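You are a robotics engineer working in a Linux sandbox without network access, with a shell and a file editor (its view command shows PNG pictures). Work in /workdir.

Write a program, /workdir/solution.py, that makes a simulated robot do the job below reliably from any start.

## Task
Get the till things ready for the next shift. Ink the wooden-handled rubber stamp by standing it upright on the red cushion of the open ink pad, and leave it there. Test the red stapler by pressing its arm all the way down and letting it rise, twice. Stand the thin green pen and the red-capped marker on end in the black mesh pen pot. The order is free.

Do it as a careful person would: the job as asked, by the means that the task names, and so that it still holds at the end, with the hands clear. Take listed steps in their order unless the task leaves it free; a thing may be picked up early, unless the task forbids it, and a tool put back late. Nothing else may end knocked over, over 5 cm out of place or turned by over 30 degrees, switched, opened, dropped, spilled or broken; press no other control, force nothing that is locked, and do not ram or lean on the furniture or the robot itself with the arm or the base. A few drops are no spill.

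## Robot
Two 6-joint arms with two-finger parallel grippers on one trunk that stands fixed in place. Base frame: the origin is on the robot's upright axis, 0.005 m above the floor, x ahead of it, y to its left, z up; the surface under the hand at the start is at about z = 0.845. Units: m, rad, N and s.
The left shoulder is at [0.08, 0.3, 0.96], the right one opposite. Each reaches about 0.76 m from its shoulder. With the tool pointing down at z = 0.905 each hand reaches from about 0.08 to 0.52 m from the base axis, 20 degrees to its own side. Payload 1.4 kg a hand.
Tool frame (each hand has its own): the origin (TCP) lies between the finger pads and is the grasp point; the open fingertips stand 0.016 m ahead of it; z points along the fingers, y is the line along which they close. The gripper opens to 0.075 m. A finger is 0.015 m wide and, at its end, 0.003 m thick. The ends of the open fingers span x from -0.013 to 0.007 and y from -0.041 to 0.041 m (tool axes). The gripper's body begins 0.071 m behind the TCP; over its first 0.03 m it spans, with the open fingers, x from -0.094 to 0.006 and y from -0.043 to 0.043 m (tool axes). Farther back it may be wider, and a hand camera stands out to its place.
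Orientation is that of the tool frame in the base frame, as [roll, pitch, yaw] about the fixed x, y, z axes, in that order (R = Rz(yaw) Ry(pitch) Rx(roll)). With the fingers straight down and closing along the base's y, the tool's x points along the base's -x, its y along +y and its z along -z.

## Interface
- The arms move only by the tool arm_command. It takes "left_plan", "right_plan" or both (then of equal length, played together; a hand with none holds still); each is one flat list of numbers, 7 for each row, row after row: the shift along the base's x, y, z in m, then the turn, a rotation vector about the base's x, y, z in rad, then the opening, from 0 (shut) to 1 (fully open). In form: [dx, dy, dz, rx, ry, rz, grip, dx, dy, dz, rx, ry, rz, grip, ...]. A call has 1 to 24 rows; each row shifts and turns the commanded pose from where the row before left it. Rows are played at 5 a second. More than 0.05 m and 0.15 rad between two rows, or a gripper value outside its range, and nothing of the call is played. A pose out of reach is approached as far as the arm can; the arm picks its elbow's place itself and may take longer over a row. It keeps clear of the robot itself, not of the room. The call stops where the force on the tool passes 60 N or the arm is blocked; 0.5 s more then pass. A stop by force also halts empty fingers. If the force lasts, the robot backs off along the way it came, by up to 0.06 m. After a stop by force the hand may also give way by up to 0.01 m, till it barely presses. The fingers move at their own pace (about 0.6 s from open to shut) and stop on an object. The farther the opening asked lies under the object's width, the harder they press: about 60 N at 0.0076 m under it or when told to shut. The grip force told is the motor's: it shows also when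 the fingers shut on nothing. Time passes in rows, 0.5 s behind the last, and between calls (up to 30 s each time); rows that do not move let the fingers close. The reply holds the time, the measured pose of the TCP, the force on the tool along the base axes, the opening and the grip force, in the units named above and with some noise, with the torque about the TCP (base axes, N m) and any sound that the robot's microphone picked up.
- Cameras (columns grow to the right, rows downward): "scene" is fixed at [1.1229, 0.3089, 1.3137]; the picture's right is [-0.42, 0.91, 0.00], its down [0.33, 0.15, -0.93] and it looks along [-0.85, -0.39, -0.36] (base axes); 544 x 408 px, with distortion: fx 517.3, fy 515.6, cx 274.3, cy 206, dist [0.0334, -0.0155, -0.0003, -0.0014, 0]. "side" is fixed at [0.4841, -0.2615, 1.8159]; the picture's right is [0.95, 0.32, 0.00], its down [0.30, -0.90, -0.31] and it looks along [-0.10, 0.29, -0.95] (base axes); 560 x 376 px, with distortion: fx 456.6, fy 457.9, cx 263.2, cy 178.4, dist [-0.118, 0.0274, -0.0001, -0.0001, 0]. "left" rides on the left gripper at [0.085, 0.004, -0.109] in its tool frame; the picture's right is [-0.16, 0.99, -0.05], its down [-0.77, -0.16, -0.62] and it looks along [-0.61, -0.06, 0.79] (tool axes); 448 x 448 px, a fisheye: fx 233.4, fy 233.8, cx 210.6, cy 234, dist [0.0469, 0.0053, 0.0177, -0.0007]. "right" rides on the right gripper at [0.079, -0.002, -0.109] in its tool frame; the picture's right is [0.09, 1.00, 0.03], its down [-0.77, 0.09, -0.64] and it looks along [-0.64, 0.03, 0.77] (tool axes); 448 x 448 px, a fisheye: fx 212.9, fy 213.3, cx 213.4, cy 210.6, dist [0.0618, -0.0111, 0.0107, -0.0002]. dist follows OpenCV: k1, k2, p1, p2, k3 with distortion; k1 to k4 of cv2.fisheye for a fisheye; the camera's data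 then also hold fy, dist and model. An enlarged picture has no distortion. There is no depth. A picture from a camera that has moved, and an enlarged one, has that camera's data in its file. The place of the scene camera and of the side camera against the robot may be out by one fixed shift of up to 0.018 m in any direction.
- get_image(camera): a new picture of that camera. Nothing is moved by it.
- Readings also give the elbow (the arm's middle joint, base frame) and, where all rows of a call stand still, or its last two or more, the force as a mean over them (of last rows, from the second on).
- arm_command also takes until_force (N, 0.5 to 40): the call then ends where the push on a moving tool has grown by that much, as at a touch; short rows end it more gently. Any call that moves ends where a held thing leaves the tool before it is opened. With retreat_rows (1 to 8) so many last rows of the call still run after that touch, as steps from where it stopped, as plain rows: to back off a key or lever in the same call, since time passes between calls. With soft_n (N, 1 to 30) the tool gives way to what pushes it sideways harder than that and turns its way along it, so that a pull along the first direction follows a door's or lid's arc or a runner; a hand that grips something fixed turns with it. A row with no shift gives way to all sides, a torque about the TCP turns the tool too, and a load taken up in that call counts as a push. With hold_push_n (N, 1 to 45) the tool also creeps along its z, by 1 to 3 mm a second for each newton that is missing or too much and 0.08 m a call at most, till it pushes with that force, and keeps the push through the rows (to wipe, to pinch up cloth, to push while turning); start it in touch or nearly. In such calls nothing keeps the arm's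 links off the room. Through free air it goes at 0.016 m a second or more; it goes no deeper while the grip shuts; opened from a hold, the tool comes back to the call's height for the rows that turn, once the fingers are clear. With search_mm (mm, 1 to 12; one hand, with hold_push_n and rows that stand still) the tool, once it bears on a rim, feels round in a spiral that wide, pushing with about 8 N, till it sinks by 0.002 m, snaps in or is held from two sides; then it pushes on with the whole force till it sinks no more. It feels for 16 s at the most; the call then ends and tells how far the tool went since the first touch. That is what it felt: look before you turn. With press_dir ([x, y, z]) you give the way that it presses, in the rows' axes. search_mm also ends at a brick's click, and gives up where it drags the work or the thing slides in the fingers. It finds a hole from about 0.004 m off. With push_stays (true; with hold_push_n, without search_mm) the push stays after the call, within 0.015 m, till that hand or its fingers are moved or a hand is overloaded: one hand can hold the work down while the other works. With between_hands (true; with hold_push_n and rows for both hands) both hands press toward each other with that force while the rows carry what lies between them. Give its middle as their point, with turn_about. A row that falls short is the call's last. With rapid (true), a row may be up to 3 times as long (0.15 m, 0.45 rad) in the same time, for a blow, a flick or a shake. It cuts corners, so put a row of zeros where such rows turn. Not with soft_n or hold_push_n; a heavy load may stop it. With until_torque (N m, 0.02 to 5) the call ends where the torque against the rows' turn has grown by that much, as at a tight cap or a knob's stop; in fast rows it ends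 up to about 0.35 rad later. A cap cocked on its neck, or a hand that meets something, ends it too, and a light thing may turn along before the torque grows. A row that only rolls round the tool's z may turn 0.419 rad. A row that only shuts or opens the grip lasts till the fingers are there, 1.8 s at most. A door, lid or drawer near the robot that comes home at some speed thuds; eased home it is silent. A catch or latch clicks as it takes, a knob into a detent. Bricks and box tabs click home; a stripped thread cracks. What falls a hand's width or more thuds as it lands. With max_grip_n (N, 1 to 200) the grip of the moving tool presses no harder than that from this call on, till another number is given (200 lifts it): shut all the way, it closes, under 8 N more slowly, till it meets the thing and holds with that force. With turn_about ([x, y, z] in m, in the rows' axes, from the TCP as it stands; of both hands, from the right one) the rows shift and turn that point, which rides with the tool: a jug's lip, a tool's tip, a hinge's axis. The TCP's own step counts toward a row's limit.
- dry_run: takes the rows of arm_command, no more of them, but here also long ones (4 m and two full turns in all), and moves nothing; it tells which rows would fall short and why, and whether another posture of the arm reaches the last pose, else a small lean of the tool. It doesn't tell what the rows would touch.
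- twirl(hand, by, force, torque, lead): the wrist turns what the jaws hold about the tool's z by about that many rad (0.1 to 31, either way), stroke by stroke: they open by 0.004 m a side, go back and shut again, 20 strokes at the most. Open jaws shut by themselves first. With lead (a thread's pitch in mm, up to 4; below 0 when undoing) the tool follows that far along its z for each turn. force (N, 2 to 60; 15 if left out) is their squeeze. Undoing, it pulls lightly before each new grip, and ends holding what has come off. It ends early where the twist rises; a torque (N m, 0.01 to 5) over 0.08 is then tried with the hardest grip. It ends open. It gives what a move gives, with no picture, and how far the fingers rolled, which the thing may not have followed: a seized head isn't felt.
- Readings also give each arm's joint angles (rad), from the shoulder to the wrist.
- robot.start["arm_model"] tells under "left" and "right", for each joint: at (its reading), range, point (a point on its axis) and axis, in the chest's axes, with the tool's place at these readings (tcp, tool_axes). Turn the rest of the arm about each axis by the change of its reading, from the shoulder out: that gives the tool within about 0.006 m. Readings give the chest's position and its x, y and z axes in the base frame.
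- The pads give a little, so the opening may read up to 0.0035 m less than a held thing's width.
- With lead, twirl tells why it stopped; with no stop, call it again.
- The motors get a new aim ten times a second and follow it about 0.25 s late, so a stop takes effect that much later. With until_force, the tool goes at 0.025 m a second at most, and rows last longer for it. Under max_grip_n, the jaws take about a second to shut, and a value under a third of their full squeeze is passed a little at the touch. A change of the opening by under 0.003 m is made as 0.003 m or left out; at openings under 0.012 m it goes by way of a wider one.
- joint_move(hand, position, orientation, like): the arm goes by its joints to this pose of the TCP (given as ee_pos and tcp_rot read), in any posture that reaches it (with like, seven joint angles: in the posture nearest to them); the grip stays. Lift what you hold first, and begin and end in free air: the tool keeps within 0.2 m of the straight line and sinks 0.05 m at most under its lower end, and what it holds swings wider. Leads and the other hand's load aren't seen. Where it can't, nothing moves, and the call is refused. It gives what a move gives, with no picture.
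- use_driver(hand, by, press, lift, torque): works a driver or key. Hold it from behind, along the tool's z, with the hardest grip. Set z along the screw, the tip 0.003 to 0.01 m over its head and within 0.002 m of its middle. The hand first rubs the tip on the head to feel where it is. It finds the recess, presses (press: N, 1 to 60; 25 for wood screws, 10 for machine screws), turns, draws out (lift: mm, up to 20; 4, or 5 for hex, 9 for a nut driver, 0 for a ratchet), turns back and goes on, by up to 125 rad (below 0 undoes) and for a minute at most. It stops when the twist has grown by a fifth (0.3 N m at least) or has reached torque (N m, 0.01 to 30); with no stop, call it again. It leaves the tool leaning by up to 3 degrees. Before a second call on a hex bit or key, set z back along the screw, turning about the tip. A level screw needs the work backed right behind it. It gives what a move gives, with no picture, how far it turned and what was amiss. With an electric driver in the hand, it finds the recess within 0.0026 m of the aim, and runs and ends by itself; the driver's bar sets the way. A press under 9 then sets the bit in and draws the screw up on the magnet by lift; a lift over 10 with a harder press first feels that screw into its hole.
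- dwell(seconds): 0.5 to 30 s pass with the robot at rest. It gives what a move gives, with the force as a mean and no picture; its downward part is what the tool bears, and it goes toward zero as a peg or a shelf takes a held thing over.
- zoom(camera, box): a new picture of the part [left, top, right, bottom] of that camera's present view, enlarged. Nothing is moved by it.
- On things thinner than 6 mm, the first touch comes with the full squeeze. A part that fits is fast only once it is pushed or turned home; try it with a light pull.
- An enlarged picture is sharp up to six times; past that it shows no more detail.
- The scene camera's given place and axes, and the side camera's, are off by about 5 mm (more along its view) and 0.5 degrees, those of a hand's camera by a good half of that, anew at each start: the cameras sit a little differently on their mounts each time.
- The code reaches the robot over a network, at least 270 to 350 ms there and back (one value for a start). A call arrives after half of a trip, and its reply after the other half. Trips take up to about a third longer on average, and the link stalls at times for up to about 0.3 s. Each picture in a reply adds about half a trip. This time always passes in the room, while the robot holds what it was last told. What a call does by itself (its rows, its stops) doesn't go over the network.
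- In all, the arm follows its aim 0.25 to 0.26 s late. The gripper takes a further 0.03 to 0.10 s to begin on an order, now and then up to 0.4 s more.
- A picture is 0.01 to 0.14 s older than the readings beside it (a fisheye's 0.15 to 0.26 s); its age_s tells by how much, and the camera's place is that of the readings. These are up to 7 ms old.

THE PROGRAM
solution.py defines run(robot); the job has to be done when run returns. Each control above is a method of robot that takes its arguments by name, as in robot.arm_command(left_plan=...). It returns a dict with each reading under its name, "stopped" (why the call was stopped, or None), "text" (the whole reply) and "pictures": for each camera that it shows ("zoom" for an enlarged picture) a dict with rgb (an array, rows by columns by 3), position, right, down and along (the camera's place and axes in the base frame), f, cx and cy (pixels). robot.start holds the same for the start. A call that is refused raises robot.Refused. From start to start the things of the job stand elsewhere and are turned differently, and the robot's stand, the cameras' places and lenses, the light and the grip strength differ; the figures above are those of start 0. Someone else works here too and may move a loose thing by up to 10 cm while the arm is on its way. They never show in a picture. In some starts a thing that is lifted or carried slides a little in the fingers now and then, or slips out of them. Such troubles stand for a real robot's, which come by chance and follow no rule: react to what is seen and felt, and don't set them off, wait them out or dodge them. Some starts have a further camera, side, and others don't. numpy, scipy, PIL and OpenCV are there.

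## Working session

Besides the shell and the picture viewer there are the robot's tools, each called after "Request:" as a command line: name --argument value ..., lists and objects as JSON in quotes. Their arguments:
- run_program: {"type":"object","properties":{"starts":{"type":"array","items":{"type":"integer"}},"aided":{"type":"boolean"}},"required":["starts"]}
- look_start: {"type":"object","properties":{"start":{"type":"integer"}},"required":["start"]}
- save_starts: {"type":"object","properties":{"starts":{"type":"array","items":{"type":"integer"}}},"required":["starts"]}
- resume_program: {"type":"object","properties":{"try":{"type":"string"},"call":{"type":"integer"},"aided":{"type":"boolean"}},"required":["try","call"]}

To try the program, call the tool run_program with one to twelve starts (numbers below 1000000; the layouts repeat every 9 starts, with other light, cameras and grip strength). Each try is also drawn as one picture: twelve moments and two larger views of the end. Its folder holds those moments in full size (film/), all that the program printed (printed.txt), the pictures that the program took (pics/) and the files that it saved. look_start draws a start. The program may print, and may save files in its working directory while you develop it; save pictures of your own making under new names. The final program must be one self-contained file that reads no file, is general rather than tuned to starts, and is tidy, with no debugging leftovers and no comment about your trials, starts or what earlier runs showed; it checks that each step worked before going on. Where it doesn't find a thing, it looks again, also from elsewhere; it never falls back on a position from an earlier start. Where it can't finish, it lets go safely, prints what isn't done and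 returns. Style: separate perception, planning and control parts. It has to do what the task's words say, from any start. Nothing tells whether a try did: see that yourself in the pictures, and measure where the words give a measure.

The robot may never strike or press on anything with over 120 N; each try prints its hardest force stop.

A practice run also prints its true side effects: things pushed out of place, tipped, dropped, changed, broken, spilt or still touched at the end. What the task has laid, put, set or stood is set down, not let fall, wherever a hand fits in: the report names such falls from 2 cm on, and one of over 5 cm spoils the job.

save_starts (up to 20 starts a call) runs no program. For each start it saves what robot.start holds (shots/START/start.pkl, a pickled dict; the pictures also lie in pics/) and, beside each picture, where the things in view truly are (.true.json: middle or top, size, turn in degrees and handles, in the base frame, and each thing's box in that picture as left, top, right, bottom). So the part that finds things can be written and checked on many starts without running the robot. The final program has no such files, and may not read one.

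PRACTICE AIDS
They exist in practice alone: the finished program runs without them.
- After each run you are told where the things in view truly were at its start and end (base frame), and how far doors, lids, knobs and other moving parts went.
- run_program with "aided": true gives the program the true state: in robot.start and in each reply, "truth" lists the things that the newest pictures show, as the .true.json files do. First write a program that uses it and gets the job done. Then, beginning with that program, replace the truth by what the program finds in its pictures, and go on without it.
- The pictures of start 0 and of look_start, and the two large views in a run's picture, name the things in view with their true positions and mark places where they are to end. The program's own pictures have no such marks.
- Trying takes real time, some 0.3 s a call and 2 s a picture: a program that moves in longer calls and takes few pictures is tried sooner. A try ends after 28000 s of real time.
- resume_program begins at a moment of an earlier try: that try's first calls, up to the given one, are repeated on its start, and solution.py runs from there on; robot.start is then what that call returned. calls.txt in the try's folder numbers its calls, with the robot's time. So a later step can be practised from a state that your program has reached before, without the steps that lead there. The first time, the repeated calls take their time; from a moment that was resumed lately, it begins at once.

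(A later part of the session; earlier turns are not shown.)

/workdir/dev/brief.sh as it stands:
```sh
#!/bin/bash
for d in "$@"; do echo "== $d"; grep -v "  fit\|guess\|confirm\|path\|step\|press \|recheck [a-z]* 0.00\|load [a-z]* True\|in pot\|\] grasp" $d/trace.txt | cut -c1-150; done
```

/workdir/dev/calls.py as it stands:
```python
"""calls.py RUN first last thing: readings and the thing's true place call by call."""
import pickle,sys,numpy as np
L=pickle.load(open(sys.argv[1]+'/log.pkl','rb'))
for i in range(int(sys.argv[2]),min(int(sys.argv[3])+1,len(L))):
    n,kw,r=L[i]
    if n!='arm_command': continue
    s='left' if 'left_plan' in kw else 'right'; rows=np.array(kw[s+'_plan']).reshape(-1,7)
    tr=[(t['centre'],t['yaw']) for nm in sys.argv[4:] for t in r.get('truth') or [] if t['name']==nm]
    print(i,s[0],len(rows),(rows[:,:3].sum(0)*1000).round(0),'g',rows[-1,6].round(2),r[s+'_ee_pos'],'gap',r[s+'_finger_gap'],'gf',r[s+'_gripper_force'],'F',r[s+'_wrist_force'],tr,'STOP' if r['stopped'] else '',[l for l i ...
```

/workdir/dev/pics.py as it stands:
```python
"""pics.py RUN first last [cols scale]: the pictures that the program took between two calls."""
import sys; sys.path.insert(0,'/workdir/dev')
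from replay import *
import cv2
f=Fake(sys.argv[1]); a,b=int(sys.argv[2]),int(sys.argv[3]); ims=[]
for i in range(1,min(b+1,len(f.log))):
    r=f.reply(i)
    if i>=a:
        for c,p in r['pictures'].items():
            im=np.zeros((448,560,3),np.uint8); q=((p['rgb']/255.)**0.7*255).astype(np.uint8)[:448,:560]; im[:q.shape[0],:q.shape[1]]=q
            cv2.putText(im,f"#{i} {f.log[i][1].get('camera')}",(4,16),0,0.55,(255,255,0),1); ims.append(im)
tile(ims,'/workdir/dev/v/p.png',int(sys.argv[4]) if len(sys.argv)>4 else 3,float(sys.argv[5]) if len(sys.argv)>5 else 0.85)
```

Request:
run_program --starts '[27,28,29,30,31,32]' --aided true

```text
start 27: the program ran to its end; ended at 598 s after 366 calls; force stops 0; side effects: none; picture: runs/016_start27/film.png
truly, at the start (base frame, m): rubber stamp middle [0.62, 0.058, 0.884], turned -76.0 degrees; ink pad top [0.53, 0.216, 0.859], turned -105.0 degrees; pen middle [0.455, -0.028, 0.85], turned -82.0 degrees; pen pot middle [0.613, -0.167, 0.894], turned -99.0 degrees; stapler arm middle [0.42, 0.125, 0.889], turned to -0.0 degrees (shut 0.0, open 9.0); marker pen middle [0.447, -0.15, 0.854], turned -22.0 degrees; front blue clip middle [0.378, -0.41, 0.9], turned to 160.0 degrees (shut 0.0, open 160.0); ink pad middle [0.565, 0.207, 0.853], turned -105.0 degrees; stapler middle [0.419, 0.125, 0.862], turned -21.0 degrees; stapled receipt bundle middle [0.505, -0.442, 0.86], turned -138.0 degrees; clear plastic box middle [0.457, -0.489, 0.886], turned -135.0 degrees; back blue clip middle [0.536, -0.568, 0.9], turned to 160.0 degrees (shut 0.0, open 160.0); binder clip middle [0.735, 0.024, 0.86], turned -10.0 degrees
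truly, at the end (base frame, m): rubber stamp middle [0.62, 0.058, 0.884], turned -76.0 degrees; ink pad top [0.53, 0.216, 0.859], turned -105.0 degrees; pen middle [0.577, -0.136, 0.851], turned -135.0 degrees; pen pot middle [0.613, -0.167, 0.894], turned -99.0 degrees; stapler arm middle [0.42, 0.125, 0.889], turned to -0.0 degrees (shut 0.0, open 9.0); marker pen middle [0.624, -0.155, 0.916], turned -5.0 degrees; front blue clip middle [0.378, -0.41, 0.9], turned to 160.0 degrees (shut 0.0, open 160.0); clear plastic box middle [0.457, -0.489, 0.886], turned -135.0 degrees; stapled receipt bundle middle [0.505, -0.442, 0.86], turned -138.0 degrees; ink pad middle [0.565, 0.207, 0.853], turned -105.0 degrees; stapler middle [0.419, 0.125, 0.862], turned -21.0 degrees; back blue clip middle [0.536, -0.568, 0.9], turned to 160.0 degrees (shut 0.0, open 160.0)
truly, parts that move: stapler arm turns from 0 (shut) to 9 (open) degrees: -0 at the start, -0 to -0 on the way, -0 at the end; front blue clip turns from 0 (shut) to 160 (open) degrees: 160 at the start, 160 to 160 on the way, 160 at the end; back blue clip turns from 0 (shut) to 160 (open) degrees: 160 at the start, 160 to 160 on the way, 160 at the end; left bar cupboard door turns from 0 (shut) to 108 (open) degrees: 0 at the start, 0 to 0 on the way, 0 at the end; right bar cupboard door turns from 0 (shut) to 108 (open) degrees: 0 at the start, 0 to 0 on the way, 0 at the end
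[44] TEST DROP pen [ 0.547 -0.18   1.044] [0.28 0.01 0.96]
[46] Setback in standing the pen in the pot: test drop
[99] TEST DROP pen [ 0.476 -0.131  0.855] [ 0.71 -0.7   0.01]
[101] Setback in standing the pen in the pot: test drop
[136] Setback in standing the pen in the pot: the pen is no longer where it was
[178] Setback in standing the pen in the pot: stopped in row 9 (right hand): the held thing left the tool; the commanded pose is now the measured one
[226] TEST DROP marker [ 0.621 -0.156  1.051] [0.07 0.08 0.99]
[228] Setback in standing the marker in the pot: test drop
[340] TEST DROP pen [ 0.53  -0.19   1.048] [-0.02 -0.02 -1.  ]
[342] Setback in standing the pen in the pot: test drop
[356] Setback in standing the pen in the pot: no hand gets at the pen
[366] Not done: pressing the stapler twice; standing the stamp on the ink pad; standing the pen in the pot.
[366] cpu 170 calls 366 robot time 597.8

start 28: the program ran to its end; ended at 619 s after 395 calls; force stops 0; side effects: none; picture: runs/016_start28/film.png
truly, at the start (base frame, m): rubber stamp middle [0.652, 0.029, 0.893], turned -93.0 degrees; ink pad top [0.572, 0.156, 0.868], turned -70.0 degrees; pen middle [0.52, -0.081, 0.859], turned -97.0 degrees; pen pot middle [0.681, -0.198, 0.904], turned -97.0 degrees; stapler arm middle [0.455, 0.0, 0.896], turned to -0.0 degrees (shut 0.0, open 9.0); marker pen middle [0.501, -0.207, 0.863], turned 24.0 degrees; front blue clip middle [0.507, -0.502, 0.909], turned to 160.0 degrees (shut 0.0, open 160.0); ink pad middle [0.606, 0.168, 0.862], turned -70.0 degrees; stapled receipt bundle middle [0.633, -0.466, 0.869], turned -107.0 degrees; stapler middle [0.454, -0.002, 0.87], turned 65.0 degrees; clear plastic box middle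 [0.615, -0.53, 0.895], turned -104.0 degrees; back blue clip middle [0.723, -0.558, 0.909], turned to 160.0 degrees (shut 0.0, open 160.0); place mat middle [0.727, 0.596, 0.855], its own corners [[0.547, 0.805, 0.856], [0.606, 0.366, 0.857], [0.901, 0.394, 0.856], [0.842, 0.832, 0.858]], 100% lying open
truly, at the end (base frame, m): rubber stamp middle [0.652, 0.029, 0.893], turned -93.0 degrees; ink pad top [0.572, 0.156, 0.868], turned -70.0 degrees; pen middle [0.686, -0.194, 0.918], turned -167.0 degrees; pen pot middle [0.681, -0.198, 0.904], turned -97.0 degrees; stapler arm middle [0.455, 0.0, 0.896], turned to -0.0 degrees (shut 0.0, open 9.0); marker pen middle [0.677, -0.215, 0.928], turned -79.0 degrees; front blue clip middle [0.507, -0.502, 0.909], turned to 160.0 degrees (shut 0.0, open 160.0); ink pad middle [0.606, 0.168, 0.862], turned -70.0 degrees; stapled receipt bundle middle [0.633, -0.466, 0.869], turned -107.0 degrees; clear plastic box middle [0.615, -0.53, 0.895], turned -104.0 degrees; stapler middle [0.454, -0.002, 0.87], turned 65.0 degrees
truly, parts that move: stapler arm turns from 0 (shut) to 9 (open) degrees: -0 at the start, -0 to -0 on the way, -0 at the end; front blue clip turns from 0 (shut) to 160 (open) degrees: 160 at the start, 160 to 160 on the way, 160 at the end; back blue clip turns from 0 (shut) to 160 (open) degrees: 160 at the start, 160 to 160 on the way, 160 at the end; left bar cupboard door turns from 0 (shut) to 108 (open) degrees: 0 at the start, 0 to 0 on the way, 0 at the end
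[41] Setback in standing the pen in the pot: stopped in row 15 (right hand): the held thing left the tool; the commanded pose is now the measured one
[88] TEST DROP pen [ 0.471 -0.139  0.894] [ 0.97  0.25 -0.  ]
[90] Setback in standing the pen in the pot: test drop
[208] TEST DROP pen [ 0.69  -0.199  1.062] [-0.11 -0.01 -0.99]
[210] Setback in standing the pen in the pot: test drop
[319] TEST DROP marker [ 0.482 -0.23   0.943] [-0.07 -0.97 -0.22]
[321] Setback in standing the marker in the pot: test drop
[379] TEST DROP marker [ 0.676 -0.218  1.045] [-0.    0.01  1.  ]
[381] Setback in standing the marker in the pot: test drop
[395] Not done: pressing the stapler twice; standing the stamp on the ink pad.
[395] cpu 179 calls 395 robot time 618.6

start 29: the program ran to its end; ended at 1023 s after 376 calls; force stops 0; side effects: pen on the floor; picture: runs/016_start29/film.png
truly, at the start (base frame, m): rubber stamp middle [0.653, 0.047, 0.879], turned -83.0 degrees; ink pad top [0.556, 0.188, 0.854], turned -79.0 degrees; pen middle [0.53, -0.048, 0.845], turned -88.0 degrees; pen pot middle [0.671, -0.162, 0.889], turned -70.0 degrees; stapler arm middle [0.456, 0.092, 0.883], turned to -0.0 degrees (shut 0.0, open 9.0); marker pen middle [0.514, -0.182, 0.849], turned 12.0 degrees; front blue clip middle [0.453, -0.479, 0.895], turned to 160.0 degrees (shut 0.0, open 160.0); ink pad middle [0.591, 0.195, 0.848], turned -79.0 degrees; stapler middle [0.455, 0.092, 0.857], turned -8.0 degrees; stapled receipt bundle middle [0.584, -0.467, 0.856], turned -119.0 degrees; clear plastic box middle [0.554, -0.527, 0.881], turned -116.0 degrees; back blue clip middle [0.655, -0.575, 0.895], turned to 160.0 degrees (shut 0.0, open 160.0)
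truly, at the end (base frame, m): rubber stamp middle [0.653, 0.047, 0.879], turned -83.0 degrees; ink pad top [0.556, 0.188, 0.854], turned -79.0 degrees; pen middle [0.157, -0.308, -0.005], turned 126.0 degrees; pen pot middle [0.711, -0.135, 0.889], turned -84.0 degrees; stapler arm middle [0.456, 0.092, 0.883], turned to -0.0 degrees (shut 0.0, open 9.0); marker pen middle [0.709, -0.133, 0.911], turned 6.0 degrees; front blue clip middle [0.453, -0.479, 0.895], turned to 160.0 degrees (shut 0.0, open 160.0); ink pad middle [0.591, 0.195, 0.848], turned -79.0 degrees; stapled receipt bundle middle [0.584, -0.467, 0.856], turned -119.0 degrees; stapler middle [0.455, 0.092, 0.857], turned -8.0 degrees; clear plastic box middle [0.554, -0.527, 0.881], turned -116.0 degrees; back blue clip middle [0.655, -0.575, 0.895], turned to 160.0 degrees (shut 0.0, open 160.0)
truly, parts that move: stapler arm turns from 0 (shut) to 9 (open) degrees: -0 at the start, -0 to -0 on the way, -0 at the end; front blue clip turns from 0 (shut) to 160 (open) degrees: 160 at the start, 160 to 160 on the way, 160 at the end; back blue clip turns from 0 (shut) to 160 (open) degrees: 160 at the start, 160 to 160 on the way, 160 at the end; left bar cupboard door turns from 0 (shut) to 108 (open) degrees: 0 at the start, 0 to 0 on the way, 0 at the end
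[45] TEST DROP pen [ 0.589 -0.162  1.005] [ 0.27 -0.2   0.94]
[47] Setback in standing the pen in the pot: test drop
[84] Setback in standing the pen in the pot: the fingers missed the pen
[127] TEST DROP pen [ 0.384 -0.121  0.867] [ 0.88 -0.47 -0.01]
[129] Setback in standing the pen in the pot: test drop
[159] Setback in standing the pen in the pot: the pen is not to be seen
[312] TEST DROP marker [ 0.71  -0.141  1.033] [-0.  0.  1.]
[314] Setback in standing the marker in the pot: test drop
[346] Setback in standing the pen in the pot: the pen is not to be seen
[376] Not done: pressing the stapler twice; standing the stamp on the ink pad; standing the pen in the pot.
[376] cpu 758 calls 376 robot time 1023.0

start 30: the program ran to its end; ended at 310 s after 179 calls; force stops 0; side effects: none; picture: runs/016_start30/film.png
truly, at the start (base frame, m): rubber stamp middle [0.643, 0.101, 0.88], turned -75.0 degrees; ink pad top [0.608, 0.235, 0.855], turned -106.0 degrees; pen middle [0.517, -0.031, 0.846], turned -89.0 degrees; pen pot middle [0.662, -0.148, 0.888], turned -101.0 degrees; stapler arm middle [0.484, 0.075, 0.885], turned to -0.0 degrees (shut 0.0, open 9.0); marker pen middle [0.527, -0.142, 0.85], turned -17.0 degrees; stapled receipt bundle middle [0.506, -0.436, 0.857], turned -73.0 degrees; clear plastic box middle [0.529, -0.499, 0.882], turned -70.0 degrees; front blue clip middle [0.424, -0.538, 0.896], turned to 160.0 degrees (shut 0.0, open 160.0); ink pad middle [0.643, 0.225, 0.849], turned -106.0 degrees; stapler middle [0.483, 0.075, 0.859], turned 18.0 degrees; back blue clip middle [0.634, -0.461, 0.896], turned to 160.0 degrees (shut 0.0, open 160.0); binder clip middle [0.761, 0.059, 0.849], turned -61.0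 degrees
truly, at the end (base frame, m): rubber stamp middle [0.643, 0.101, 0.88], turned -75.0 degrees; ink pad top [0.608, 0.235, 0.855], turned -106.0 degrees; pen middle [0.672, -0.146, 0.901], turned 66.0 degrees; pen pot middle [0.662, -0.148, 0.888], turned -101.0 degrees; stapler arm middle [0.484, 0.075, 0.885], turned to -0.0 degrees (shut 0.0, open 9.0); marker pen middle [0.657, -0.155, 0.903], turned 97.0 degrees; stapled receipt bundle middle [0.506, -0.436, 0.857], turned -73.0 degrees; front blue clip middle [0.424, -0.538, 0.896], turned to 160.0 degrees (shut 0.0, open 160.0); clear plastic box middle [0.529, -0.499, 0.882], turned -70.0 degrees; back blue clip middle [0.634, -0.461, 0.896], turned to 160.0 degrees (shut 0.0, open 160.0); ink pad middle [0.643, 0.225, 0.849], turned -106.0 degrees; stapler middle [0.483, 0.075, 0.859], turned 18.0 degrees
truly, parts that move: stapler arm turns from 0 (shut) to 9 (open) degrees: -0 at the start, -0 to -0 on the way, -0 at the end; front blue clip turns from 0 (shut) to 160 (open) degrees: 160 at the start, 160 to 160 on the way, 160 at the end; back blue clip turns from 0 (shut) to 160 (open) degrees: 160 at the start, 160 to 160 on the way, 160 at the end; left bar cupboard door turns from 0 (shut) to 108 (open) degrees: 0 at the start, 0 to 0 on the way, 0 at the end
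[48] TEST DROP pen [ 0.64  -0.151  1.064] [ 0.21 -0.02  0.98]
[50] Setback in standing the pen in the pot: test drop
[163] TEST DROP marker [ 0.635 -0.163  1.051] [ 0.04  0.04 -1.  ]
[165] Setback in standing the marker in the pot: test drop
[179] Not done: pressing the stapler twice; standing the stamp on the ink pad.
[179] cpu 87 calls 179 robot time 309.6

start 31: the program ran to its end; ended at 784 s after 442 calls; force stops 0; side effects: none; picture: runs/016_start31/film.png
truly, at the start (base frame, m): rubber stamp middle [0.594, -0.117, 0.889], turned -110.0 degrees; ink pad top [0.529, 0.058, 0.864], turned -81.0 degrees; pen middle [0.445, -0.161, 0.855], turned -85.0 degrees; pen pot middle [0.595, -0.313, 0.9], turned -86.0 degrees; stapler arm middle [0.463, -0.038, 0.888], turned to -0.0 degrees (shut 0.0, open 9.0); marker pen middle [0.424, -0.303, 0.859], turned 5.0 degrees; stapler middle [0.461, -0.038, 0.865], turned -22.0 degrees; ink pad middle [0.565, 0.063, 0.858], turned -81.0 degrees; stapled receipt bundle middle [0.443, -0.6, 0.865], turned -129.0 degrees; front blue clip middle [0.312, -0.589, 0.905], turned to 160.0 degrees (shut 0.0, open 160.0); clear plastic box middle [0.403, -0.654, 0.891], turned -126.0 degrees; voucher card middle [0.734, -0.197, 0.85], turned -109.0 degrees; back blue clip middle [0.494, -0.719, 0.905], turned to 160.0 degrees (shut 0.0, open 160.0); place mat middle [0.804, 0.44, 0.851], its own corners [[0.67, 0.681, 0.852], [0.637, 0.24, 0.852], [0.932, 0.206, 0.852], [0.965, 0.647, 0.854]], 100% lying open; binder clip middle [0.804, -0.113, 0.858], turned -110.0 degrees
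truly, at the end (base frame, m): rubber stamp middle [0.594, -0.117, 0.889], turned -110.0 degrees; ink pad top [0.529, 0.058, 0.864], turned -81.0 degrees; pen middle [0.569, -0.301, 0.926], turned -16.0 degrees; pen pot middle [0.595, -0.313, 0.9], turned -86.0 degrees; stapler arm middle [0.463, -0.038, 0.888], turned to -0.0 degrees (shut 0.0, open 9.0); marker pen middle [0.597, -0.315, 0.923], turned 95.0 degrees; front blue clip middle [0.312, -0.589, 0.905], turned to 160.0 degrees (shut 0.0, open 160.0); stapled receipt bundle middle [0.443, -0.6, 0.865], turned -129.0 degrees; stapler middle [0.461, -0.038, 0.865], turned -22.0 degrees; clear plastic box middle [0.403, -0.654, 0.891], turned -126.0 degrees; ink pad middle [0.565, 0.063, 0.858], turned -81.0 degrees
truly, parts that move: stapler arm turns from 0 (shut) to 9 (open) degrees: -0 at the start, -0 to -0 on the way, -0 at the end; front blue clip turns from 0 (shut) to 160 (open) degrees: 160 at the start, 160 to 160 on the way, 160 at the end; back blue clip turns from 0 (shut) to 160 (open) degrees: 160 at the start, 160 to 160 on the way, 160 at the end; left bar cupboard door turns from 0 (shut) to 108 (open) degrees: 0 at the start, 0 to 0 on the way, 0 at the end; printer feed button slides from 0 (shut) to 3 (open) mm: -0 at the start, -0 to -0 on the way, -0 at the end
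[42] TEST DROP pen [ 0.508 -0.288  1.031] [ 0.24 -0.13  0.96]
[44] Setback in standing the pen in the pot: test drop
[92] TEST DROP pen [ 0.513 -0.322  1.068] [-0.02 -0.06 -1.  ]
[94] Setback in standing the pen in the pot: test drop
[202] TEST DROP pen [ 0.489 -0.302  1.024] [0.34 0.06 0.94]
[204] Setback in standing the pen in the pot: test drop
[320] TEST DROP marker [ 0.594 -0.31   1.048] [-0.  0.  1.]
[322] Setback in standing the marker in the pot: test drop
[430] Setback in standing the marker in the pot: the marker is not to be seen
[442] Not done: pressing the stapler twice; standing the stamp on the ink pad.
[442] cpu 700 calls 442 robot time 783.5

start 32: the program ran to its end; ended at 896 s after 516 calls; force stops 0; side effects: none; picture: runs/016_start32/film.png
truly, at the start (base frame, m): rubber stamp middle [0.545, 0.019, 0.888], turned -92.0 degrees; ink pad top [0.512, 0.196, 0.863], turned -91.0 degrees; pen middle [0.421, -0.075, 0.854], turned -104.0 degrees; pen pot middle [0.577, -0.184, 0.9], turned -102.0 degrees; stapler arm middle [0.41, 0.113, 0.888], turned to -0.0 degrees (shut 0.0, open 9.0); marker pen middle [0.42, -0.181, 0.858], turned 1.0 degrees; front blue clip middle [0.385, -0.416, 0.904], turned to 160.0 degrees (shut 0.0, open 160.0); ink pad middle [0.548, 0.195, 0.857], turned -91.0 degrees; stapled receipt bundle middle [0.503, -0.474, 0.864], turned -150.0 degrees; stapler middle [0.409, 0.114, 0.864], turned -44.0 degrees; clear plastic box middle [0.446, -0.51, 0.89], turned -147.0 degrees; voucher card middle [0.681, -0.148, 0.849], turned -54.0 degrees; back blue clip middle [0.507, -0.604, 0.904], turned to 160.0 degrees (shut 0.0, open 160.0); binder clip middle [0.731, 0.042, 0.858], turned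 -65.0 degrees; place mat middle [0.709, 0.582, 0.851], its own corners [[0.551, 0.807, 0.851], [0.566, 0.365, 0.852], [0.862, 0.363, 0.851], [0.847, 0.805, 0.853]], 100% lying open
truly, at the end (base frame, m): rubber stamp middle [0.545, 0.019, 0.888], turned -92.0 degrees; ink pad top [0.512, 0.196, 0.863], turned -91.0 degrees; pen middle [0.599, -0.19, 0.922], turned -9.0 degrees; pen pot middle [0.577, -0.184, 0.9], turned -102.0 degrees; stapler arm middle [0.41, 0.113, 0.888], turned to -0.0 degrees (shut 0.0, open 9.0); marker pen middle [0.579, -0.165, 0.923], turned 35.0 degrees; front blue clip middle [0.385, -0.416, 0.904], turned to 160.0 degrees (shut 0.0, open 160.0); clear plastic box middle [0.446, -0.51, 0.89], turned -147.0 degrees; stapled receipt bundle middle [0.503, -0.474, 0.864], turned -150.0 degrees; ink pad middle [0.548, 0.195, 0.857], turned -91.0 degrees; stapler middle [0.409, 0.114, 0.864], turned -44.0 degrees; back blue clip middle [0.507, -0.604, 0.904], turned to 160.0 degrees (shut 0.0, open 160.0); voucher card middle [0.681, -0.148, 0.849], turned -54.0 degrees
truly, parts that move: stapler arm turns from 0 (shut) to 9 (open) degrees: -0 at the start, -0 to -0 on the way, -0 at the end; front blue clip turns from 0 (shut) to 160 (open) degrees: 160 at the start, 160 to 160 on the way, 160 at the end; back blue clip turns from 0 (shut) to 160 (open) degrees: 160 at the start, 160 to 160 on the way, 160 at the end; printer feed button slides from 0 (shut) to 3 (open) mm: -0 at the start, -0 to -0 on the way, -0 at the end
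[45] TEST DROP pen [ 0.517 -0.216  1.055] [-0.16  0.17 -0.97]
[47] Setback in standing the pen in the pot: test drop
[89] TEST DROP pen [ 0.453 -0.108  0.97 ] [-0.79  0.61 -0.03]
[91] Setback in standing the pen in the pot: test drop
[103] Setback in standing the pen in the pot: no hand gets at the pen
[144] TEST DROP marker [ 0.431 -0.26   0.942] [ 0.45  0.31 -0.84]
[146] Setback in standing the marker in the pot: test drop
[192] TEST DROP marker [ 0.518 -0.187  1.06 ] [0.1  0.08 0.99]
[194] Setback in standing the marker in the pot: test drop
[235] TEST DROP marker [ 0.467 -0.227  1.022] [-0.09 -0.11 -0.99]
[237] Setback in standing the marker in the pot: test drop
[341] TEST DROP pen [ 0.465 -0.175  0.987] [-0.4   0.38  0.83]
[343] Setback in standing the pen in the pot: test drop
[516] Not done: pressing the stapler twice; standing the stamp on the ink pad.
[516] cpu 330 calls 516 robot time 895.4
```

```bash
cd /workdir; dev/brief.sh runs/016_start29 | head -40; python dev/calls.py runs/016_start29 44 130 pen "pen pot" | awk '{ $4="";$5="";$6=""; print}' | sed 's/gf.*F \[[^]]*\]//' | cut -c1-150 | awk 'NR%2==0'
```

```text
== runs/016_start29
[10 t42] plan pen 0.4733 right [0.047 0.    0.011] 0.0278 None
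[34 t73] down at grasp pen 0.0022
[38 t78] gripped pen 0.0077
[45] !! TEST DROP pen [ 0.589 -0.162  1.005] [ 0.27 -0.2   0.94]
[47] !! Setback in standing the pen in the pot: test drop
[59 t119] plan pen 8.9971 right [-0.004 -0.005  0.009] 5.4003 stopover
[79 t146] down at grasp pen 0.0062
[83 t151] gripped pen 0.0
[84] !! Setback in standing the pen in the pot: the fingers missed the pen
[95 t174] plan pen 8.8646 right [-0.036 -0.004  0.01 ] 5.1225 stopover
[118 t207] down at grasp pen 0.0059
[122 t212] gripped pen 0.0084
[127] !! TEST DROP pen [ 0.384 -0.121  0.867] [ 0.88 -0.47 -0.01]
[129] !! Setback in standing the pen in the pot: test drop
[159] !! Setback in standing the pen in the pot: the pen is not to be seen
[185 t452] plan marker 2.0431 right [-0.034  0.     0.007] 0.0069 stopover
[210 t485] down at grasp marker 0.0003
[214 t490] gripped marker 0.0158
[239 t519] down at place marker -0.0031 0.0025
[271 t658] plan marker 0.533 right [ 0.048 -0.     0.006] 0.1111 None
[290 t685] down at grasp marker 0.0003
[294 t690] gripped marker 0.0192
[312] !! TEST DROP marker [ 0.71  -0.141  1.033] [-0.  0.  1.]
[314] !! Setback in standing the marker in the pot: test drop
[346] !! Setback in standing the pen in the pot: the pen is not to be seen
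[376] !! Not done: pressing the stapler twice; standing the stamp on the ink pad; standing the pen in the pot.
[376] !! cpu 758 calls 376 robot time 1023.0
45 r 3    25.] g 0.0 [0.588, -0.1709, 1.05] gap 0.0077  [([0.586, -0.16, 0.997], -36.0), ([0.671, -0.162, 0.889], -70.0)] []
47 r 2    g 0.0 [0.5878, -0.171, 1.0501] gap 0.0  [([0.6, -0.184, 0.845], -54.0), ([0.671, -0.162, 0.889], -70.0)] []
49 r 9    g 0.2 [0.3811, -0.1853, 1.0825] gap 0.0149  [([0.6, -0.184, 0.845], -54.0), ([0.671, -0.162, 0.889], -70.0)] []
51 l 7    1.] g 1.0 [0.3742, 0.1879, 1.08] gap 0.075  [([0.6, -0.184, 0.845], -54.0), ([0.671, -0.162, 0.889], -70.0)] []
59 r 7    -5.] g 1.0 [0.3792, -0.3125, 1.0799] gap 0.075  [([0.6, -0.184, 0.845], -54.0), ([0.671, -0.162, 0.889], -70.0)] []
64 r 2    g 0.45 [0.5879, -0.1824, 0.954] gap 0.0341  [([0.6, -0.184, 0.845], -54.0), ([0.671, -0.162, 0.889], -70.0)] []
69 r 2    -21.] g 0.45 [0.5968, -0.185, 0.8817] gap 0.0341  [([0.6, -0.184, 0.845], -54.0), ([0.671, -0.162, 0.889], -70.0)] []
74 r 1    -7.] g 0.45 [0.599, -0.1851, 0.8645] gap 0.0341  [([0.6, -0.184, 0.845], -54.0), ([0.671, -0.162, 0.889], -70.0)] []
76 r 1    g 0.45 [0.599, -0.1858, 0.8642] gap 0.0338  [([0.6, -0.184, 0.845], -54.0), ([0.671, -0.162, 0.889], -70.0)] []
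78 r 1    g 0.45 [0.5987, -0.1859, 0.8637] gap 0.0338  [([0.6, -0.184, 0.845], -54.0), ([0.671, -0.162, 0.889], -70.0)] []
83 r 2    g 0.0 [0.5996, -0.1857, 0.8601] gap 0.0  [([0.619, -0.169, 0.845], -47.0), ([0.671, -0.162, 0.889], -70.0)] []
85 r 5    50.] g 0.45 [0.5951, -0.1845, 0.8923] gap 0.0341  [([0.628, -0.16, 0.845], -80.0), ([0.671, -0.162, 0.889], -70.0)] []
87 r 12    g 0.45 [0.391, -0.1843, 1.0871] gap 0.0341  [([0.628, -0.16, 0.845], -80.0), ([0.671, -0.162, 0.889], -70.0)] []
89 l 7    -2.] g 1.0 [0.3698, 0.1863, 1.0779] gap 0.075  [([0.628, -0.16, 0.845], -80.0), ([0.671, -0.162, 0.889], -70.0)] []
95 r 7    -9.] g 1.0 [0.3776, -0.3126, 1.0786] gap 0.075  [([0.628, -0.16, 0.845], -80.0), ([0.671, -0.162, 0.889], -70.0)] []
100 r 2    g 0.45 [0.61, -0.1291, 0.9527] gap 0.0344  [([0.628, -0.16, 0.845], -80.0), ([0.671, -0.162, 0.889], -70.0)] []
105 r 2    -17.] g 0.45 [0.6172, -0.135, 0.8786] gap 0.0344  [([0.628, -0.16, 0.845], -80.0), ([0.671, -0.162, 0.889], -70.0)] []
107 r 1    g 0.45 [0.615, -0.1347, 0.8707] gap 0.0344  [([0.628, -0.16, 0.845], -80.0), ([0.671, -0.162, 0.889], -70.0)] []
112 r 2    -14.] g 0.45 [0.6164, -0.134, 0.8604] gap 0.0344  [([0.628, -0.16, 0.845], -80.0), ([0.671, -0.162, 0.889], -70.0)] []
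114 r 1    -5.] g 0.45 [0.6159, -0.1333, 0.8576] gap 0.0344  [([0.628, -0.16, 0.845], -80.0), ([0.671, -0.162, 0.889], -70.0)] []
116 r 1    g 0.45 [0.6156, -0.1332, 0.8568] gap 0.0341  [([0.628, -0.16, 0.845], -80.0), ([0.671, -0.162, 0.889], -70.0)] []
118 r 2    g 0.45 [0.6163, -0.134, 0.8582] gap 0.0344  [([0.628, -0.16, 0.845], -80.0), ([0.671, -0.162, 0.889], -70.0)] []
123 r 3    28.] g 0.0 [0.6155, -0.1346, 0.882] gap 0.0084  [([0.644, -0.156, 0.871], -55.0), ([0.695, -0.152, 0.889], -73.0)] []
128 r 1    g 0.18 [0.3533, -0.1026, 0.8752] gap 0.0133  [([0.273, -0.244, 0.004], 160.0), ([0.711, -0.135, 0.889], -84.0)] ['heard: thud']
130 r 2    g 0.2 [0.3534, -0.1026, 0.8752] gap 0.0149  [([0.157, -0.308, -0.005], 126.0), ([0.711, -0.135, 0.889], -84.0)] []
```

View /workdir/runs/016_start29/film.png

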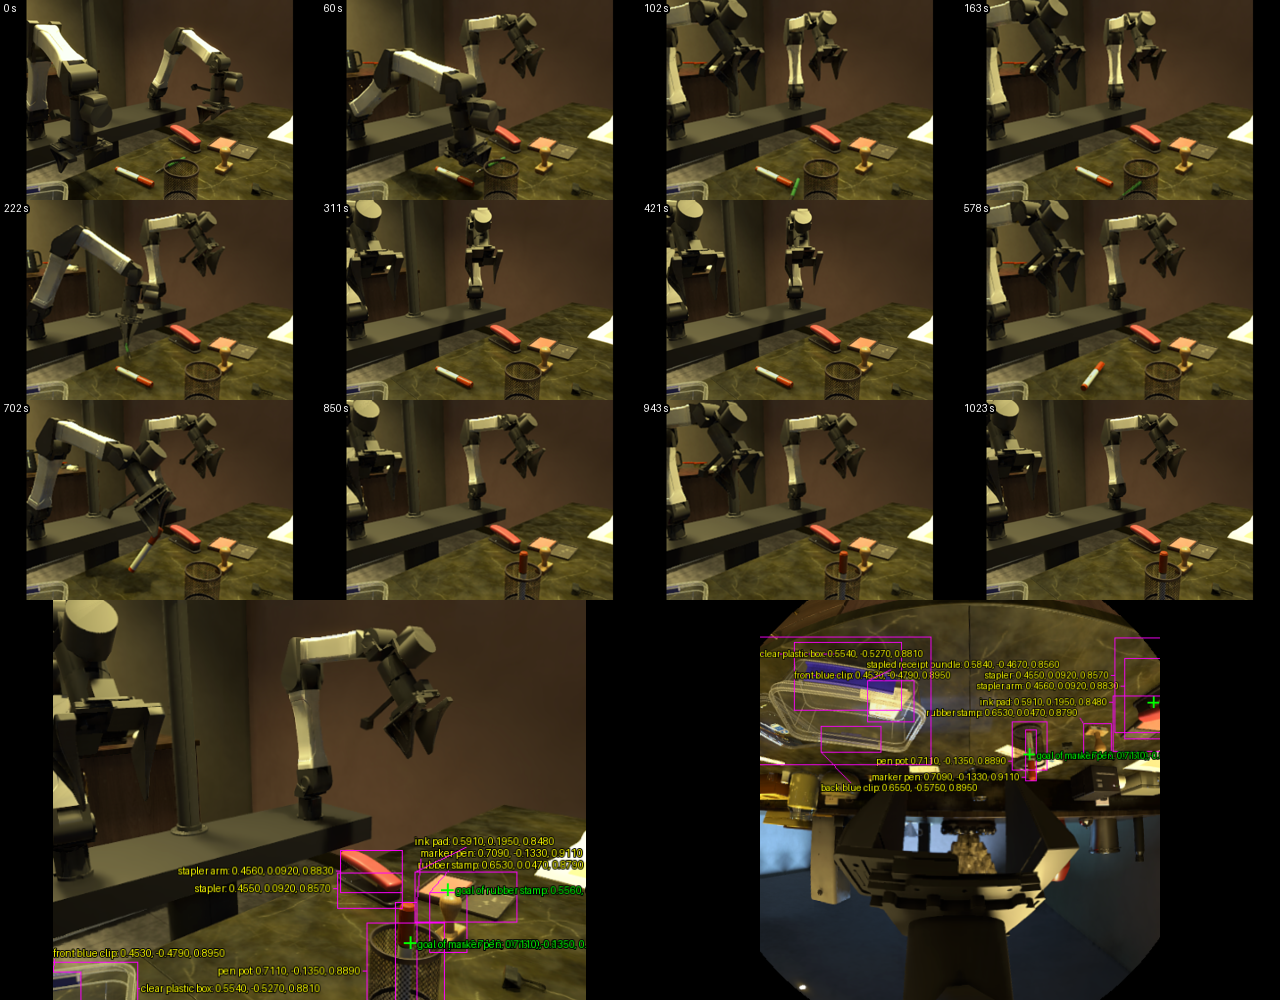

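```bash
cd /workdir; grep -n "in pot\|!!\|\] plan\|down at place" runs/016_start31/trace.txt | tail -22 | cut -c1-170; grep "\] plan" runs/016_start{27,28,32}/trace.txt | cut -c5-130; python dev/pics.py runs/016_start31 396 411 4 0.65
```

```text
526:[156 t255] down at place pen -0.002 0.0028
602:[170 t283] plan pen 0.3675 right [0.048 0.    0.01 ] 0.0625 None
680:[202] !! TEST DROP pen [ 0.489 -0.302  1.024] [0.34 0.06 0.94]
681:[204] !! Setback in standing the pen in the pot: test drop
751:   in pot pen [ 0.574 -0.299  0.927] [-0.116  0.425  0.898] 0.0 err [60.8 38.9 72.5] yaw 171.2
763:[216 t360] plan marker 2.1156 right [-0.034  0.     0.007] 0.0 stopover
865:[263 t418] down at place marker -0.0033 0.0032
938:[277 t447] plan marker 0.6022 right [0.05  0.    0.005] 0.1736 None
1046:[320] !! TEST DROP marker [ 0.594 -0.31   1.048] [-0.  0.  1.]
1047:[322] !! Setback in standing the marker in the pot: test drop
1109:   in pot marker [ 0.598 -0.311  0.929] [ 0.019 -0.013  1.   ] 0.7822452131699155 err [1.  4.  6.1] yaw -129.2
1120:[334 t535] plan pen 1.4329 right [-0.047 -0.     0.011] 0.0278 None
1227:[395 t611] down at place pen -0.0067 0.0017
1297:   in pot marker [ 0.582 -0.301  0.926] [-0.253  0.154  0.955] 0.014024908199751884 err [-15.4  14.4   3.3] yaw 53.7
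1378:   in pot pen [ 0.57  -0.299  0.933] [ 0.133 -0.022 -0.991] 0.3076262350000343 err [1.1 2.1 7. ] yaw 6.5
1396:   in pot marker [ 0.603 -0.313  0.92 ] [0.514 0.086 0.854] 0.0 err [ 5.6  2.4 -3.3] yaw -85.5
1499:   in pot marker [ 0.601 -0.328  0.927] [ 0.075 -0.278  0.958] -0.026972654151281014 err [  4.3 -13.    3.6] yaw -170.0
1585:[430] !! Setback in standing the marker in the pot: the marker is not to be seen
1646:   in pot marker [ 0.601 -0.312  0.929] [ 0.01  -0.007  1.   ] 0.35981259256667275 err [4.3 3.3 5.9] yaw -132.6
1659:   in pot pen [ 0.573 -0.3    0.932] [ 0.133 -0.016 -0.991] 0.2693545224472847 err [4.4 1.3 6.4] yaw 9.3
1662:[442] !! Not done: pressing the stapler twice; standing the stamp on the ink pad.
1663:[442] !! cpu 700 calls 442 robot time 783.5
/016_start27/trace.txt:[10 t39] plan pen 0.7715 right [0.045 0.    0.011] 0.0069 None
/016_start27/trace.txt:[58 t112] plan pen 2.4392 right [-0.036 -0.     0.011] 0.0278 stopover
/016_start27/trace.txt:[122 t201] plan pen 0.33 right [-0.048  0.     0.01 ] 0.1111 None
/016_start27/trace.txt:[147 t245] plan pen 0.3228 right [-0.048 -0.     0.01 ] 0.1111 None
/016_start27/trace.txt:[191 t316] plan marker 2.1078 right [ 0.046 -0.002  0.007] 0.6678 None
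/016_start27/trace.txt:[240 t396] plan pen 1.9536 right [ 0.001 -0.     0.011] 0.0 stopover
/016_start27/trace.txt:[303 t484] plan pen 0.4954 right [-0.047 -0.     0.011] 0.0625 None
/016_start28/trace.txt:[10 t42] plan pen 1.5149 right [0.047 0.    0.011] 0.0069 None
/016_start28/trace.txt:[53 t110] plan pen 6.7643 right [-0.036 -0.003  0.011] 2.5878 stopover
/016_start28/trace.txt:[103 t186] plan pen 2.7534 right [-0.037 -0.     0.011] 0.0625 stopover
/016_start28/trace.txt:[166 t267] plan pen 0.5308 right [-0.048 -0.     0.011] 0.0278 None
/016_start28/trace.txt:[222 t348] plan marker 3.6209 right [-0.036  0.     0.007] 0.0069 stopover
/016_start28/trace.txt:[288 t438] plan marker 1.9844 right [-0.048 -0.     0.006] 0.0278 None
/016_start28/trace.txt:[336 t525] plan marker 2.4813 right [ 0.048 -0.     0.006] 0.0278 None
/016_start32/trace.txt:[10 t46] plan pen 1.6223 right [-0.044 -0.     0.011] 0.0278 None
/016_start32/trace.txt:[59 t127] plan pen 3.3349 right [-0.03   0.002  0.01 ] 0.89 stopover
/016_start32/trace.txt:[111 t235] plan marker 3.1021 right [-0.051  0.     0.005] 0.3403 None
/016_start32/trace.txt:[158 t323] plan marker 0.6146 right [ 0.049 -0.     0.006] 0.0625 None
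/016_start32/trace.txt:[206 t421] plan marker 0.3532 right [-0.051  0.     0.004] 0.1736 None
/016_start32/trace.txt:[249 t497] plan marker 3.8262 right [ 0.042 -0.001  0.005] 0.9803 stopover
/016_start32/trace.txt:[311 t582] plan pen 1.8323 right [ 0.05  -0.     0.009] 0.3403 None
/016_start32/trace.txt:[355 t660] plan pen 0.3158 right [0.049 0.    0.01 ] 0.1111 None
/016_start32/trace.txt:[436 t772] plan marker 1.9403 right [0.048 0.    0.006] 0.0278 None
```

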